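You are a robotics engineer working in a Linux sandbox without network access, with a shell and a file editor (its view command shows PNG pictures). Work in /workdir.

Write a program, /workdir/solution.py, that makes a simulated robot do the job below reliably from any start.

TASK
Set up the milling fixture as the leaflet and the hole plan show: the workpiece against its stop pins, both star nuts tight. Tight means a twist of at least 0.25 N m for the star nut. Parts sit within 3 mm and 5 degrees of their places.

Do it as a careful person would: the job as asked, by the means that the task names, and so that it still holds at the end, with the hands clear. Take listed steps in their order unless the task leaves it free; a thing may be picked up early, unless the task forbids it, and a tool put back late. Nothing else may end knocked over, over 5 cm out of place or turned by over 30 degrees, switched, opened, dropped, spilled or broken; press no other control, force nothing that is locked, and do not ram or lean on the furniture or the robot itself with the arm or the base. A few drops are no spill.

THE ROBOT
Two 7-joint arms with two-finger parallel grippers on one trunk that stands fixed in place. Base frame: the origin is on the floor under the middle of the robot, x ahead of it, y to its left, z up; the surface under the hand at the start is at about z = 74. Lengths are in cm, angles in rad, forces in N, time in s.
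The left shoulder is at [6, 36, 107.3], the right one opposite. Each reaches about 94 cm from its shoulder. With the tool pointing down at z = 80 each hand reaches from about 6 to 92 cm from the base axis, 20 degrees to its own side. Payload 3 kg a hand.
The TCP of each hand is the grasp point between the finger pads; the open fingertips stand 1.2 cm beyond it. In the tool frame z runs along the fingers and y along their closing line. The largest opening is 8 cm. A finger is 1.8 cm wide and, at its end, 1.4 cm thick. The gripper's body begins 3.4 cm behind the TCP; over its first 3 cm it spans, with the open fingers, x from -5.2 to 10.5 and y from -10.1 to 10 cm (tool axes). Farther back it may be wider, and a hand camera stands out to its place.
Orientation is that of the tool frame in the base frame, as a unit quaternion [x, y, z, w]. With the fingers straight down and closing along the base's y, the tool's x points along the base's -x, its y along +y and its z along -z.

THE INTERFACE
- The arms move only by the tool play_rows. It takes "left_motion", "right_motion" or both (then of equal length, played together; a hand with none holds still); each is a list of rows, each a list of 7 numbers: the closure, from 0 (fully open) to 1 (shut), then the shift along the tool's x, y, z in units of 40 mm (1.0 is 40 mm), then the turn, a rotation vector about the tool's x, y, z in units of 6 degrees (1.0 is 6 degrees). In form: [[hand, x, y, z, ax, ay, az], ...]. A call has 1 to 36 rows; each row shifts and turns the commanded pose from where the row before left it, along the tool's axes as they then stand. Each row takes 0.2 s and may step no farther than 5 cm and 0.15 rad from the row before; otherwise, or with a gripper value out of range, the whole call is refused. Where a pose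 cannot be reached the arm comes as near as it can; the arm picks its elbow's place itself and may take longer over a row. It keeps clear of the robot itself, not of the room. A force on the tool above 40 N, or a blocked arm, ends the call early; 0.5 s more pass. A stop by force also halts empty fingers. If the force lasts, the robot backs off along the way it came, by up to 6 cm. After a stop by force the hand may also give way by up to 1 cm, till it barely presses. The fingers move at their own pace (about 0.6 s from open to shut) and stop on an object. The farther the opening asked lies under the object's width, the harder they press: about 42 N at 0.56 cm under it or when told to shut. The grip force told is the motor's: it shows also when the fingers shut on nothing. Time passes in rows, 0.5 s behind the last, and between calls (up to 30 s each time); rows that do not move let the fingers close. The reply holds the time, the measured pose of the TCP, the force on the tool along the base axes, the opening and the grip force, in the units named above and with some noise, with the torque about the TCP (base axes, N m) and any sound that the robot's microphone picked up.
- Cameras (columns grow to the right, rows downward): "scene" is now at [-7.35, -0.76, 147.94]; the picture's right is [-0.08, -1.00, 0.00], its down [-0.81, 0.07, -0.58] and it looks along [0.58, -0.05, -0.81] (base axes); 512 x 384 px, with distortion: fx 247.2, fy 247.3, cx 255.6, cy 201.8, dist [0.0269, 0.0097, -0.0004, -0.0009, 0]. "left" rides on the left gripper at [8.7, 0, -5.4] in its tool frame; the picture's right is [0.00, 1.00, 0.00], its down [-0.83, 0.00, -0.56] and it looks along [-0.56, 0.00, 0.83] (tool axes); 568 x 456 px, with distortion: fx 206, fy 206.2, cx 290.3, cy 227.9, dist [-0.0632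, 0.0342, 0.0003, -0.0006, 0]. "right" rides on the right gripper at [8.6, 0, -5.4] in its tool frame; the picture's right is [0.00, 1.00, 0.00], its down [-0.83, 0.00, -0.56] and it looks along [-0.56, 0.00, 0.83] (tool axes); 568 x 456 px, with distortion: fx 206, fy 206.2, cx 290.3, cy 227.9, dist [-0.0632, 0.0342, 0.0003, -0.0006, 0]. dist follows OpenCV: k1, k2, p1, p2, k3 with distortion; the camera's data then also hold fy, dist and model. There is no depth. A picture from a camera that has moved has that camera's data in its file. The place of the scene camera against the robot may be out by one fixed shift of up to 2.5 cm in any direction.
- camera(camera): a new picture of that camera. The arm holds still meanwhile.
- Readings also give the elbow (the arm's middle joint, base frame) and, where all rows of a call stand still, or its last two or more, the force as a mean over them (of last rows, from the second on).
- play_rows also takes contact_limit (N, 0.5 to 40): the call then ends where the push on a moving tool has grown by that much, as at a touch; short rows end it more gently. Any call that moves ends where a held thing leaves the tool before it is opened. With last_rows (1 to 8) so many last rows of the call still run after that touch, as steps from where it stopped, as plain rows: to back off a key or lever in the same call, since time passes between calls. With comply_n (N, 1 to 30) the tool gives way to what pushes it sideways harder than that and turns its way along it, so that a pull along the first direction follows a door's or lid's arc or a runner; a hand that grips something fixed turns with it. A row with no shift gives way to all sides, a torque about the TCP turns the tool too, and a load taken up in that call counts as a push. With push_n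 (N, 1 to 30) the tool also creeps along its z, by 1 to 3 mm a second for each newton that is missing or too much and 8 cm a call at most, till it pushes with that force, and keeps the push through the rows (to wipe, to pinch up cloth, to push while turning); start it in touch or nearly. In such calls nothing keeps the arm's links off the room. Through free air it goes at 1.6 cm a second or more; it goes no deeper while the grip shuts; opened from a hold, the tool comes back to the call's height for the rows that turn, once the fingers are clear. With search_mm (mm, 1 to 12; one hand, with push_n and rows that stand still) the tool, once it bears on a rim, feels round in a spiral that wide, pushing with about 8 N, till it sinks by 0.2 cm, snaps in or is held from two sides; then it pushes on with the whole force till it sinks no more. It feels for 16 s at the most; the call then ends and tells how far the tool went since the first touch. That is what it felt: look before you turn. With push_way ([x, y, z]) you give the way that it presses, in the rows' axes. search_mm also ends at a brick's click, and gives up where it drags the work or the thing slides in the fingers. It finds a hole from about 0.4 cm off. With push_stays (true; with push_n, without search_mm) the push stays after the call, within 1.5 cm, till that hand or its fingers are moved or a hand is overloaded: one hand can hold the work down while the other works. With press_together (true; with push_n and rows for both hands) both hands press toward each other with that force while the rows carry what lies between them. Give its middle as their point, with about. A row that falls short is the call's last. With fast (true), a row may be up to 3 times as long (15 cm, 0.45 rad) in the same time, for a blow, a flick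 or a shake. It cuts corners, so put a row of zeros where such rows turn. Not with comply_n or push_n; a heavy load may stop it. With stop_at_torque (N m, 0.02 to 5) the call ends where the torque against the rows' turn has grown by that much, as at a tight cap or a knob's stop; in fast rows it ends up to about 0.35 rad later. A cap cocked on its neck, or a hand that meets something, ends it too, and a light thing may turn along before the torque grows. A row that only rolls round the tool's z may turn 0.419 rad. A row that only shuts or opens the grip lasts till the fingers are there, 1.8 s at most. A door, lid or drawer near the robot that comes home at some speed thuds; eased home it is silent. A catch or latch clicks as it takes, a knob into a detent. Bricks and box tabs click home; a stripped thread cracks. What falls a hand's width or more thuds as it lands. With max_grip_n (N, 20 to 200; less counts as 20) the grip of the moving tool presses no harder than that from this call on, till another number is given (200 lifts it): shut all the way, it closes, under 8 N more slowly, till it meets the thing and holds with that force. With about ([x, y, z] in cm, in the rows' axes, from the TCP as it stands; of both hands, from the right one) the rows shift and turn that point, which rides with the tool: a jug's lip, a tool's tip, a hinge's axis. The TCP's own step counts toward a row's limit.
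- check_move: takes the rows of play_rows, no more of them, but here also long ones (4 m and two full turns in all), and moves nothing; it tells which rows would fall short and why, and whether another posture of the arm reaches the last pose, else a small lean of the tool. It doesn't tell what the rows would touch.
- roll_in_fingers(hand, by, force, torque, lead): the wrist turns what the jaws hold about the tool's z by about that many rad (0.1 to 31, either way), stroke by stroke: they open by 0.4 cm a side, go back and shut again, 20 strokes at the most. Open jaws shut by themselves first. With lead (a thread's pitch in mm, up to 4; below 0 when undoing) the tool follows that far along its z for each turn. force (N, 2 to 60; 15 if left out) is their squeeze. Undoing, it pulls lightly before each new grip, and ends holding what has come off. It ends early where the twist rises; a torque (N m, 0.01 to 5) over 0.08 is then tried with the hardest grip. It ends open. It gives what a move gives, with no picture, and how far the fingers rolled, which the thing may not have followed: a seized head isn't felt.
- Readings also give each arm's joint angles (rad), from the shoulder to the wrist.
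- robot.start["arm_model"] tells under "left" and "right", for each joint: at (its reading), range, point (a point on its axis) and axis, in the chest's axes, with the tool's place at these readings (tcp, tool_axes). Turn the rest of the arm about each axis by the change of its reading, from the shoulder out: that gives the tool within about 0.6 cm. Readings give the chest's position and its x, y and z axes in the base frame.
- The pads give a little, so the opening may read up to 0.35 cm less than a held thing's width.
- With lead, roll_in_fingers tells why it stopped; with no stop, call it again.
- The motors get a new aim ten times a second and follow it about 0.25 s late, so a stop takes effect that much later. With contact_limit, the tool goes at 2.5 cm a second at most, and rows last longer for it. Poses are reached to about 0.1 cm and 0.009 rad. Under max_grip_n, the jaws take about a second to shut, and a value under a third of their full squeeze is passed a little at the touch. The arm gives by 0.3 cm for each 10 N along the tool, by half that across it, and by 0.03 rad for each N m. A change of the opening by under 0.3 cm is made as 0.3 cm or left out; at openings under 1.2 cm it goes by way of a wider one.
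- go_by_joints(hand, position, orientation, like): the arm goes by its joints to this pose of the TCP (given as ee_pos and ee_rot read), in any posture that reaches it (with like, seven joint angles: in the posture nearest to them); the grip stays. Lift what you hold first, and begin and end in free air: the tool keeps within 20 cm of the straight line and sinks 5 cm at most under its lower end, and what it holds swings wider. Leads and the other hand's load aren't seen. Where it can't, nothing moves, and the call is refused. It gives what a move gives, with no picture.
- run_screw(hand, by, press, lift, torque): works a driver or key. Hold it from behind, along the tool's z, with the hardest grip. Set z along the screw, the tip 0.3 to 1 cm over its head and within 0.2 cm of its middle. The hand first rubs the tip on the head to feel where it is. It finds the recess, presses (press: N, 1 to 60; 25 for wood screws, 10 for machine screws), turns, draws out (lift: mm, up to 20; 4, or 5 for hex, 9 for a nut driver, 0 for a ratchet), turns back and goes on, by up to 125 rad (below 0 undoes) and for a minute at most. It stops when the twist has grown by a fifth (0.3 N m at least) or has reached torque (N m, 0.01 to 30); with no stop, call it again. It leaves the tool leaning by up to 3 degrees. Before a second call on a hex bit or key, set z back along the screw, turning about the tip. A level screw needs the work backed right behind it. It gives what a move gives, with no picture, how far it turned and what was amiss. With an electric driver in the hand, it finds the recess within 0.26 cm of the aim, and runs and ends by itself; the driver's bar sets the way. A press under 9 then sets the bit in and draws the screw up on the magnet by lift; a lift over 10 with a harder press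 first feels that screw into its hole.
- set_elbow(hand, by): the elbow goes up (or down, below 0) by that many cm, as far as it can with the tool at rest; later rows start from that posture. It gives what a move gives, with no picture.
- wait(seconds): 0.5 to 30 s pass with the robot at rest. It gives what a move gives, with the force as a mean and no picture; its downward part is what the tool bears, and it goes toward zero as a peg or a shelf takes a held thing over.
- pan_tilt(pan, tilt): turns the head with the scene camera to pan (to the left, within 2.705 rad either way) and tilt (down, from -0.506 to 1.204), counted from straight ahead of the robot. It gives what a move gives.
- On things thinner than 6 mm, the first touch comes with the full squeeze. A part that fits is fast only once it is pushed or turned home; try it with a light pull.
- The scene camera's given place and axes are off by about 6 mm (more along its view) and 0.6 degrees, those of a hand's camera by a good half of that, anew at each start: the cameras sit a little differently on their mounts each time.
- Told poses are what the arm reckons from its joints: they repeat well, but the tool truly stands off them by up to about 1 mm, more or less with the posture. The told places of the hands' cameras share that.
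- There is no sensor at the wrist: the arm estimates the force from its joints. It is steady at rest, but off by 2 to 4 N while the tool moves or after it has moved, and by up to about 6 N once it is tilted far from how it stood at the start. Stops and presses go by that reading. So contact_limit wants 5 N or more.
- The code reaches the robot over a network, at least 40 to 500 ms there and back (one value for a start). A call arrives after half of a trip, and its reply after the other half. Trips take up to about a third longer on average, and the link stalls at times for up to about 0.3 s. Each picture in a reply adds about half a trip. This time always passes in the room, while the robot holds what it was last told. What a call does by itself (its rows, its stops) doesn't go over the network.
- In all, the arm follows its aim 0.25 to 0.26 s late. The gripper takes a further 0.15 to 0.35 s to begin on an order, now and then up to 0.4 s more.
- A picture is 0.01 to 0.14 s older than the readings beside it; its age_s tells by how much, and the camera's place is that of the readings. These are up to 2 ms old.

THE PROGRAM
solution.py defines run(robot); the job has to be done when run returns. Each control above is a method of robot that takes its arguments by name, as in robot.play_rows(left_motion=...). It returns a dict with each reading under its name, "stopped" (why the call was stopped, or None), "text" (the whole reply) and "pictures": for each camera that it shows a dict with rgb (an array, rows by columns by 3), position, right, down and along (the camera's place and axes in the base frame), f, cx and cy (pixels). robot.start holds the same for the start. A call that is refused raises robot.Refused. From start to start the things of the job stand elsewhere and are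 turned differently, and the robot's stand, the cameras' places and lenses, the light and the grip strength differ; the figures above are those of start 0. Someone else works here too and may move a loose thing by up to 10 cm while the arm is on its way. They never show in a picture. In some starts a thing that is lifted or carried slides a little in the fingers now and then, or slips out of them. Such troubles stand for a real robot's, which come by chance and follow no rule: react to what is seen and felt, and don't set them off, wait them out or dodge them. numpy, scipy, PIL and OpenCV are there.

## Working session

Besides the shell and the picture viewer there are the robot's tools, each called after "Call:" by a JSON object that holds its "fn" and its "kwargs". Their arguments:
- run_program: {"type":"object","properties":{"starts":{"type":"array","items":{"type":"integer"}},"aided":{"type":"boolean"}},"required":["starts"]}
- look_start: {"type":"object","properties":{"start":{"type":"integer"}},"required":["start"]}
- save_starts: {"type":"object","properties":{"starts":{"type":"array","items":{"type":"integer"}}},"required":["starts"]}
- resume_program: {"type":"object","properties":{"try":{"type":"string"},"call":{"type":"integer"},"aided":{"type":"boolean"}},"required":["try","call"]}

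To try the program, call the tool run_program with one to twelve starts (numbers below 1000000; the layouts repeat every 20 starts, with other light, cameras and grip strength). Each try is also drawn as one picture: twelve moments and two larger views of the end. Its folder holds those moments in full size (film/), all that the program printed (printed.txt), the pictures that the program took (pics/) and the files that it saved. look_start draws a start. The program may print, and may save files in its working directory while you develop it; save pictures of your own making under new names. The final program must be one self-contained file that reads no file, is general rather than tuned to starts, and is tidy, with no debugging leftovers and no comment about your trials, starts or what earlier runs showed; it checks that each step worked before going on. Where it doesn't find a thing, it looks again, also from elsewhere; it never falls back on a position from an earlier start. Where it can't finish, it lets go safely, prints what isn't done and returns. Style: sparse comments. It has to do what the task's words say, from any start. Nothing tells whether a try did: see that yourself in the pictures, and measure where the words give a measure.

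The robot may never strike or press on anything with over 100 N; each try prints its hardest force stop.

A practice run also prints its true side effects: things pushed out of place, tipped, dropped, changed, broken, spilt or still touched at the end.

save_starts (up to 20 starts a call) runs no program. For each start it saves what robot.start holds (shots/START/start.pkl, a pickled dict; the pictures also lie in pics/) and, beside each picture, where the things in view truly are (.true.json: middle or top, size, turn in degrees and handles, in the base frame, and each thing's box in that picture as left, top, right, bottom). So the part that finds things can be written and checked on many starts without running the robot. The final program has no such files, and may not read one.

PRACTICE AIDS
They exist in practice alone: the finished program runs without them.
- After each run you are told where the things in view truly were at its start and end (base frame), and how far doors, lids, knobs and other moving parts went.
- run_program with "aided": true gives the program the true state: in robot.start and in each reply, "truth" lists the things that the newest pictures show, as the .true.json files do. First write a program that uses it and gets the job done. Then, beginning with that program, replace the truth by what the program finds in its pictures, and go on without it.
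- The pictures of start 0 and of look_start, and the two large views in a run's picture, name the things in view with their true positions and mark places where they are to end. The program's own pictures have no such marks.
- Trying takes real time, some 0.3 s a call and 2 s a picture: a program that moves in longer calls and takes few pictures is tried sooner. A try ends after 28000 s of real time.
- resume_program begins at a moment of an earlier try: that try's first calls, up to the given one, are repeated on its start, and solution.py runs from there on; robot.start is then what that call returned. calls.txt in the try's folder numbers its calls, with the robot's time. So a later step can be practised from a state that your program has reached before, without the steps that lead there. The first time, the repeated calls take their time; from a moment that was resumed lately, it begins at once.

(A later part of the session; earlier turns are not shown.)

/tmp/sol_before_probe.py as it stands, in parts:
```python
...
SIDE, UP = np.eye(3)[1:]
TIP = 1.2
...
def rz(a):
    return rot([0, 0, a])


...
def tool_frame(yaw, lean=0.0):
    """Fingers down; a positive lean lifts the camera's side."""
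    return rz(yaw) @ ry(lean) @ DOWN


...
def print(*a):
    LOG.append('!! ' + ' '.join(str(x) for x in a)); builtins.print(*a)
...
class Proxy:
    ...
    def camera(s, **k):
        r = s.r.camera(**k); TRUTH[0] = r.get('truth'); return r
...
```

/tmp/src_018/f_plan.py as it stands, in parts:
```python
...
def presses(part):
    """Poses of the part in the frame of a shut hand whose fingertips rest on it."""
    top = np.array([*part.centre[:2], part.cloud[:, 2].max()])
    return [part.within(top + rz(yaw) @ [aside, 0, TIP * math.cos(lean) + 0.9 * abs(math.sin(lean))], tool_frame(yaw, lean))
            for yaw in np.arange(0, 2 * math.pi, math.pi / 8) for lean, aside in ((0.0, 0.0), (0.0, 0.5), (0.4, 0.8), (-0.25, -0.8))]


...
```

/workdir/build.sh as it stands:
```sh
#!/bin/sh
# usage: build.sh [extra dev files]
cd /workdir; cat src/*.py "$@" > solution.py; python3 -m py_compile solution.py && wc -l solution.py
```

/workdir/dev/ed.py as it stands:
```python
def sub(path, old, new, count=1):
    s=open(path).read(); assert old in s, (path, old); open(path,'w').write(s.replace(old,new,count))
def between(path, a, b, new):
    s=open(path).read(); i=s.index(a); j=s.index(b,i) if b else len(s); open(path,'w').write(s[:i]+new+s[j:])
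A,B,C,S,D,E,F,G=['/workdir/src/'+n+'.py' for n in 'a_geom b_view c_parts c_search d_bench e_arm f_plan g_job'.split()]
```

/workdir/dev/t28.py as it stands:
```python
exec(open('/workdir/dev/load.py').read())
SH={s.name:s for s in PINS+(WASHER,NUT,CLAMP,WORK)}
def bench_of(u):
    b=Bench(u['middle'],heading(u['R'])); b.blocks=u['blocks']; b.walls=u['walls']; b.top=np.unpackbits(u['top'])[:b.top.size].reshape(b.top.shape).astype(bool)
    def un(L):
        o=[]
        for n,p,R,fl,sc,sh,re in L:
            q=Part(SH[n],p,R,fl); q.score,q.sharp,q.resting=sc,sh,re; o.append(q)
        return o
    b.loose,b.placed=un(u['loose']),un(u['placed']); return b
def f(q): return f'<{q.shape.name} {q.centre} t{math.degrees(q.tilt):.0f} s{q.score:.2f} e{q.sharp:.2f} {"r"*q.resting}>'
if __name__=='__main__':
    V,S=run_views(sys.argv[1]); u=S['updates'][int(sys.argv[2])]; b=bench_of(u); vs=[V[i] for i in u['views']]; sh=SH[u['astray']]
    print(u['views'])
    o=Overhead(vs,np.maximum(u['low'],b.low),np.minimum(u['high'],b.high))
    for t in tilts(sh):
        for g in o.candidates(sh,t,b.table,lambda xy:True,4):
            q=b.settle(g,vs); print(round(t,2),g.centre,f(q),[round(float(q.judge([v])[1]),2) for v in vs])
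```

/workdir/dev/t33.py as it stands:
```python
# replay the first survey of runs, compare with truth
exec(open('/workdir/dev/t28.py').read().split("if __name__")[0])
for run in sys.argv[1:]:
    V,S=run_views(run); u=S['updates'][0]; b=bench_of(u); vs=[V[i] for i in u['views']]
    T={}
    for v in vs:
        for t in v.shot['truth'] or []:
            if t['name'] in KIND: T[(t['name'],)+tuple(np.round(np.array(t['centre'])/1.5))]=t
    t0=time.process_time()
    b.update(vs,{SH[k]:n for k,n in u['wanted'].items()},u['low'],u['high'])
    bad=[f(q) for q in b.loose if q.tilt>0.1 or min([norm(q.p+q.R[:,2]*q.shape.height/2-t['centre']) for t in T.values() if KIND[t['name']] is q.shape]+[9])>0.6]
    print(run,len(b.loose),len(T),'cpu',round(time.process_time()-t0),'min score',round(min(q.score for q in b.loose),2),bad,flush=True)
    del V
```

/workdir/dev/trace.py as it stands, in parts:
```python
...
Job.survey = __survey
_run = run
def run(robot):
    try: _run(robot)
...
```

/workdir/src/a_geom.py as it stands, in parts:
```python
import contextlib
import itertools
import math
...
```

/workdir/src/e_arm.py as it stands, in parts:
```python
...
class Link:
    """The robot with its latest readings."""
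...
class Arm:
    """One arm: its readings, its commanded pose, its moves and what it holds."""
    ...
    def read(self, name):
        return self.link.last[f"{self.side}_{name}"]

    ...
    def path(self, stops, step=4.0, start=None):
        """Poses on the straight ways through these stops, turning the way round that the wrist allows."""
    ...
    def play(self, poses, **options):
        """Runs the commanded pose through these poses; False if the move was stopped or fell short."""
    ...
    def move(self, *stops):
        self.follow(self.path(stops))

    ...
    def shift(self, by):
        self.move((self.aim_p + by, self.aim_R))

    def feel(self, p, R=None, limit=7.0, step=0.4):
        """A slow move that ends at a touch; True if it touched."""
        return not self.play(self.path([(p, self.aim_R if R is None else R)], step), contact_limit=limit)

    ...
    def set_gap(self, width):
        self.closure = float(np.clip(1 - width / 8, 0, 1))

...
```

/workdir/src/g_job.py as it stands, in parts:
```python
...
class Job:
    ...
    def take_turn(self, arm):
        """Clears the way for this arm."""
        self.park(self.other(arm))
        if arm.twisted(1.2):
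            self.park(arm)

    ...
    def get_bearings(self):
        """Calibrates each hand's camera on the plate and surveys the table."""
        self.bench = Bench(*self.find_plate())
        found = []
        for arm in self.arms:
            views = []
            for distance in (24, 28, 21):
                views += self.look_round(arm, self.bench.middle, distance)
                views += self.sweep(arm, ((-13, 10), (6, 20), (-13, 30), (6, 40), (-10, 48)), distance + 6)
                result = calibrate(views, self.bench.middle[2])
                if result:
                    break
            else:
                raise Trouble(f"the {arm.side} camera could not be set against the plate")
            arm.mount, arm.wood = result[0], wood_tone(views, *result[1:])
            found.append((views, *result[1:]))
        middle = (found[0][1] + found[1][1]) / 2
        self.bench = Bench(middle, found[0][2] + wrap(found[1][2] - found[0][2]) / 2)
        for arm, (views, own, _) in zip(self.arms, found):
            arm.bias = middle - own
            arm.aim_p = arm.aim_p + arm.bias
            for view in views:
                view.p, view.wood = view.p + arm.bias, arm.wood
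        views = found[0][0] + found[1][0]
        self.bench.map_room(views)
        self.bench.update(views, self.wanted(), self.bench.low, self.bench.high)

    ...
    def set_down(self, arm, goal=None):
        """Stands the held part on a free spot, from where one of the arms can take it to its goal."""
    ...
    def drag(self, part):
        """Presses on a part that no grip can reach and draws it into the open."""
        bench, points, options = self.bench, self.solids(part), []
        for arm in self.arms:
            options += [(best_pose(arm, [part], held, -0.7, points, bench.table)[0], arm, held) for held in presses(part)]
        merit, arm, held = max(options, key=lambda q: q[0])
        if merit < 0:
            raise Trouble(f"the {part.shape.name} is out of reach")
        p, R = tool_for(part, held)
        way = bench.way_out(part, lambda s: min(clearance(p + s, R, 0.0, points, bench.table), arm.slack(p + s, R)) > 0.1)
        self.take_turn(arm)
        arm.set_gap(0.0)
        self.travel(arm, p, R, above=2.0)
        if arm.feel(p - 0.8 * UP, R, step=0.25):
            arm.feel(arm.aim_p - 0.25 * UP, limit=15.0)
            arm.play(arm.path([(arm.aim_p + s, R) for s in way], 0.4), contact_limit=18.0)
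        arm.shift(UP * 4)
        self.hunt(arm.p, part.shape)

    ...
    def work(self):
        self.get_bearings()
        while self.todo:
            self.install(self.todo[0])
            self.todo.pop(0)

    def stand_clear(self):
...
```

Call:
{"fn": "resume_program", "kwargs": {"try": "020_start118", "call": 264}}

```text
start 118: the program ran to its end; ended at 434 s after 5 calls; force stops 1, the hardest at 40 N; side effects: fx strap1 is still touched; picture: runs/024_start118/film.png
truly, at the start (base frame, cm): rest pad middle [50.1, 38.8, 75.3], turned -134.0 degrees; rest pad middle [66.5, 19.1, 75.3], turned -134.0 degrees; rest pad middle [44.6, 10.1, 75.3], turned -12.0 degrees; stop pin middle [45.2, 33.4, 75.9], turned 21.0 degrees; stop pin middle [49.0, 22.9, 75.9], turned -134.0 degrees; stop pin middle [67.4, 29.3, 75.9], turned -93.0 degrees; heel post middle [45.4, 5.6, 76.3], turned 161.0 degrees; heel post middle [42.6, -1.1, 76.3], turned -126.0 degrees; datum ball middle [72.5, 20.4, 76.5], turned -176.0 degrees; tool setter middle [45.1, 18.1, 76.7], turned -107.0 degrees; aluminium workpiece middle [53.9, -35.4, 75.7], turned -92.0 degrees; strap clamp middle [73.4, -20.0, 74.6], turned 93.0 degrees; thick washer middle [66.2, -40.6, 74.4], turned -73.0 degrees; strap clamp middle [64.8, -29.5, 74.6], turned 104.0 degrees; thick washer middle [46.1, -32.3, 74.4], turned -100.0 degrees; star nut middle [74.0, -37.4, 75.1], turned 122.0 degrees
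truly, at the end (base frame, cm): rest pad middle [60.5, 1.0, 76.0], turned 166.0 degrees; rest pad middle [60.5, -11.0, 76.0], turned 105.0 degrees; rest pad middle [57.5, -5.0, 76.0], turned -12.0 degrees; stop pin middle [63.5, 1.0, 76.7], turned 6.0 degrees; stop pin middle [63.6, -11.0, 76.7], turned -135.0 degrees; stop pin middle [57.5, 4.1, 76.7], turned -98.0 degrees; heel post middle [60.5, -17.0, 77.0], turned 161.0 degrees; heel post middle [60.5, 7.0, 77.0], turned -125.0 degrees; datum ball middle [72.5, 20.4, 76.5], turned -176.0 degrees; tool setter middle [45.1, 18.1, 76.7], turned -107.0 degrees; aluminium workpiece middle [59.7, -4.9, 79.1], turned -90.0 degrees; strap clamp middle [73.5, -20.8, 74.6], turned 93.0 degrees; thick washer middle [66.2, -40.6, 74.4], turned -73.0 degrees; strap clamp middle [60.5, 4.3, 79.8], turned 90.0 degrees; thick washer middle [46.1, -32.3, 74.4], turned -100.0 degrees; star nut middle [74.0, -37.4, 75.1], turned 122.0 degrees
start [ 73.86 -20.19  76.35] [-2.4, -1.9, 7.6] [0.01, 0.05, -0.09] 0.0 24.9 None
0 [ 73.92 -20.45  76.35] [-0.2, 1.4, 6.2] [-0.07, 0.06, -0.1] 0.0 24.7 None
1 [ 73.91 -20.85  76.37] [0.0, 2.8, 8.9] [0.0, -0.01, 0.0] 0.0 24.5 None
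2 [ 73.92 -21.29  76.35] [0.7, 1.9, 6.8] [0.02, 0.21, 0.04] 0.0 24.6 None
3 [ 73.9  -21.65  76.36] [-0.7, 1.9, 6.0] [0.01, 0.14, 0.01] 0.0 24.6 None
4 [ 73.98 -21.88  76.37] [0.2, -0.9, -0.1] [-0.05, 0.07, -0.03] 0.0 0.0 stopped in row 1 (right hand): the force on the tool passed its limit at 40 N (the readings are from after the stop); the commanded pose is now the measured one
e: [0.2, -0.9, -0.1]
right_torque: [-0.05, 0.07, -0.03]
right_width: 0.0
right_grip_force: 0.0
right_joint angles: [0.199, 0.878, 0.007, 1.564, -0.009, 0.7, -0.183]
right_elbow: [35.0, -30.09, 121.1]
right joints allow a turn about the tool's z of: [2.618, -3.84]
chest position: [-0.01, -0.0, 107.28]
chest axes: [[1.0, 0.0, 0.0001], [0.0, 1.0, 0.0], [-0.0001, 0.0, 1.0]]
head pan, tilt: [0.014, 0.85]
stops so far: 1, the hardest at 40 N
stopped in row 1 (right hand): the force on the tool passed its limit at 40 N (the readings are from after the stop); the commanded pose is now the measured one
```

```bash
cd /workdir && cat > dev/probe.py <<'EOF'


def run(robot):
    link = Link(robot); arm = Arm(link, "right"); arm.closure = 1.0
    def where():
        T = robot.camera(camera="right")["truth"]
        t = min((t for t in T if t["name"] == "strap clamp"), key=lambda t: abs(t["centre"][0] - 73))
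        return np.array(t["centre"]), t["yaw"]
    arm.shift(UP * 3)
    sign = -1
    for name, off, yaw, lean, aside, deep in (("offbore", 2.3, 0, 0, 0, 0.25), ("offbore", 2.3, 0, 0, 0, 0.25), ("light", 2.3, 0, 0, 0, 0.1), ("light", 2.3, 0, 0, 0, 0.1),
            ("lean", 0.3, 0, 0.4, 0.8, 0.25), ("lean", 0.3, 0, 0.4, 0.8, 0.25), ("lean", 2.3, 0, 0.2, 0.85, 0.25), ("lean", 2.3, 0, 0.2, 0.85, 0.25), ("nose", -2.0, 0, 0, 0, 0.25), ("nose", -2.0, 0, 0, 0, 0.25)):
        c, a = where()
        top = np.array([c[0], c[1], 75.2]) + rz(math.radians(a)) @ [off - 0.3, 0, 0]
        R = tool_frame(yaw, lean); p = top + rz(yaw) @ [aside, 0, TIP * math.cos(lean) + 0.9 * abs(math.sin(lean))]
        arm.set_gap(0.0)
        arm.move((p + 2 * UP, R))
        t = arm.feel(p - 0.8 * UP, R, step=0.25)
        arm.feel(arm.aim_p - deep * UP, limit=15.0); f = arm.read("wrist_force"); p0 = arm.p
        arm.play(arm.path([(arm.aim_p + [0, 3 * sign, 0], R)], 0.4), contact_limit=18.0); st = link.last["stopped"]; p1 = arm.p
        arm.shift(UP * 4)
        c1, a1 = where()
        print(name, off, lean, t, f, np.round(p1 - p0, 2), np.round(c1 - c, 2), a1 - a, (st or "")[30:80])
        sign = -sign
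EOF
./build.sh dev/probe.py
```

```text
1633 solution.py
```

Call:
{"fn": "resume_program", "kwargs": {"try": "020_start118", "call": 264, "aided": true}}

```text
start 118: the program ran to its end; ended at 521 s after 71 calls; force stops 2, the hardest at 40 N; side effects: none; picture: runs/025_start118/film.png
truly, at the start (base frame, cm): rest pad middle [50.1, 38.8, 75.3], turned -134.0 degrees; rest pad middle [66.5, 19.1, 75.3], turned -134.0 degrees; rest pad middle [44.6, 10.1, 75.3], turned -12.0 degrees; stop pin middle [45.2, 33.4, 75.9], turned 21.0 degrees; stop pin middle [49.0, 22.9, 75.9], turned -134.0 degrees; stop pin middle [67.4, 29.3, 75.9], turned -93.0 degrees; heel post middle [45.4, 5.6, 76.3], turned 161.0 degrees; heel post middle [42.6, -1.1, 76.3], turned -126.0 degrees; datum ball middle [72.5, 20.4, 76.5], turned -176.0 degrees; tool setter middle [45.1, 18.1, 76.7], turned -107.0 degrees; aluminium workpiece middle [53.9, -35.4, 75.7], turned -92.0 degrees; strap clamp middle [73.4, -20.0, 74.6], turned 93.0 degrees; thick washer middle [66.2, -40.6, 74.4], turned -73.0 degrees; strap clamp middle [64.8, -29.5, 74.6], turned 104.0 degrees; thick washer middle [46.1, -32.3, 74.4], turned -100.0 degrees; star nut middle [74.0, -37.4, 75.1], turned 122.0 degrees
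truly, at the end (base frame, cm): rest pad middle [57.5, -5.0, 76.0], turned -12.0 degrees; stop pin middle [63.6, -11.0, 76.7], turned -135.0 degrees; stop pin middle [57.5, 4.1, 76.7], turned -98.0 degrees; heel post middle [60.5, -17.0, 77.0], turned 161.0 degrees; heel post middle [60.5, 7.0, 77.0], turned -125.0 degrees; datum ball middle [72.5, 20.4, 76.5], turned -176.0 degrees; tool setter middle [45.1, 18.1, 76.7], turned -107.0 degrees; aluminium workpiece middle [59.7, -4.9, 79.1], turned -90.0 degrees; strap clamp middle [73.8, -23.5, 74.6], turned 94.0 degrees; thick washer middle [66.2, -40.6, 74.4], turned -73.0 degrees; strap clamp middle [60.5, 4.3, 79.8], turned 90.0 degrees; thick washer middle [46.1, -32.3, 74.4], turned -100.0 degrees; star nut middle [74.0, -37.4, 75.1], turned 122.0 degrees; star nut middle [69.4, -59.6, 75.1], turned -73.0 degrees; leaflet middle [90.9, -30.1, 87.3], turned -82.0 degrees; grid plate middle [60.5, -5.0, 78.1], turned -90.0 degrees
offbore 2.3 0 True [0.0, -1.2, 2.6] [ 0.05 -3.03  0.01] [ 0.2 -1.8  0. ] 0.0 
offbore 2.3 0 True [-3.7, -1.8, 6.0] [0.15 1.38 0.01] [0.  0.8 0. ] 0.0  the force on the tool passed its limit at 40 N (t
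light 2.3 0 True [-1.7, -1.4, 3.2] [-0.02 -3.02 -0.02] [ 0.1 -0.2  0. ] 0.0 
light 2.3 0 True [-0.9, -0.2, 4.1] [ 0.03  2.99 -0.02] [0.  0.6 0. ] 0.0 
lean 0.3 0.4 True [-1.5, -1.4, 3.0] [-0.01 -2.92  0.02] [ 0.1 -1.4  0. ] -2.0 
lean 0.3 0.4 True [-1.9, -1.6, 5.2] [-0.03  2.94  0.01] [0.1 1.6 0. ] 2.0 
lean 2.3 0.2 True [-1.3, -1.4, 8.2] [ 0.08 -2.85  0.03] [ 0. -3.  0.] 0.0 
lean 2.3 0.2 True [-2.1, -1.4, 5.4] [-0.01  2.94 -0.02] [-0.1  2.2  0. ] 1.0 
nose -2.0 0 True [-1.0, -0.6, 5.1] [-0.01 -2.93  0.  ] [ 0.  -2.4  0. ] 0.0 
nose -2.0 0 True [-1.8, -2.0, 5.5] [ 0.08  0.44 -0.01] [0.  0.1 0. ] 0.0  the force on the tool passed its limit at 40 N (t
```

```bash
cd /workdir && python3 - <<'EOF'
exec(open('dev/ed.py').read())
sub(F, "for lean, aside in ((0.0, 0.0), (0.0, 0.5), (0.4, 0.8), (-0.25, -0.8))]", "for lean in (0.2, 0.4, -0.25)]")
sub(F, "rz(yaw) @ [aside, 0, TIP", "rz(yaw) @ [0.8 * np.sign(lean), 0, TIP")
sub(G, "arm.feel(arm.aim_p - 0.25 * UP, limit=15.0)", "arm.feel(arm.aim_p - 0.32 * UP, limit=15.0)")
sub(A, "import contextlib\n", '''"""Sets up the milling fixture: each hand's camera is calibrated on the grid plate, the parts are found by fitting
their outlines to the pictures, and each one is put in by feel and checked by sight before the next is taken."""
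import contextlib
''')
between(G, "def run(robot):", None, '''def run(robot):
    job = Job(robot)
    try:
        job.work()
    except Exception as trouble:
        print(f"Stopped: {trouble}. Not done: " + ", ".join(f"{shape.name} {hole}" for shape, hole, _ in job.todo))
    job.stand_clear()
''')
EOF
grep -n "def presses" -A6 src/f_plan.py; cat dev/rep.py
```

```text
76:def presses(part):
77-    """Poses of the part in the frame of a shut hand whose fingertips rest on it."""
78-    top = np.array([*part.centre[:2], part.cloud[:, 2].max()])
79-    return [part.within(top + rz(yaw) @ [0.8 * np.sign(lean), 0, TIP * math.cos(lean) + 0.9 * abs(math.sin(lean))], tool_frame(yaw, lean))
80-            for yaw in np.arange(0, 2 * math.pi, math.pi / 8) for lean in (0.2, 0.4, -0.25)]
81-
82-
import sys,glob,re
for f in sorted(glob.glob(f'/workdir/runs/{sys.argv[1]}_*/log.txt')):
    L=open(f).read().split('\n')
    c=lambda p: sum(p in l for l in L)
    print(f.split('/')[3], 'end',L[-1].split()[0], {k:c(p) for k,p in dict(drag='> drag',hunt='> hunt',survey='> survey',hand='> hand_over',down='> set_down',force='tool passed',thud='thud',short='out of reach',nogoal='at_goal False').items() if c(p)})
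```

```bash
cd /workdir && python3 - <<'EOF'
exec(open('dev/ed.py').read())
sub(G, '''        for arm in self.arms:
            with contextlib.suppress(Trouble):
                if arm.held:
                    self.set_down(arm)
''', '''        for arm in 3 * self.arms:
            with contextlib.suppress(Trouble):
                if arm.held:
                    self.take_turn(arm)
                    self.set_down(arm)
''')
sub('/workdir/dev/trace.py', "_run = run\n", '''_work = Job.work
def __work(self):
    try: _work(self)
    except Exception: LOG.append(traceback.format_exc()); raise
Job.work = __work
_run = run
''')
EOF
./build.sh dev/trace.py
```

```text
1711 solution.py
```

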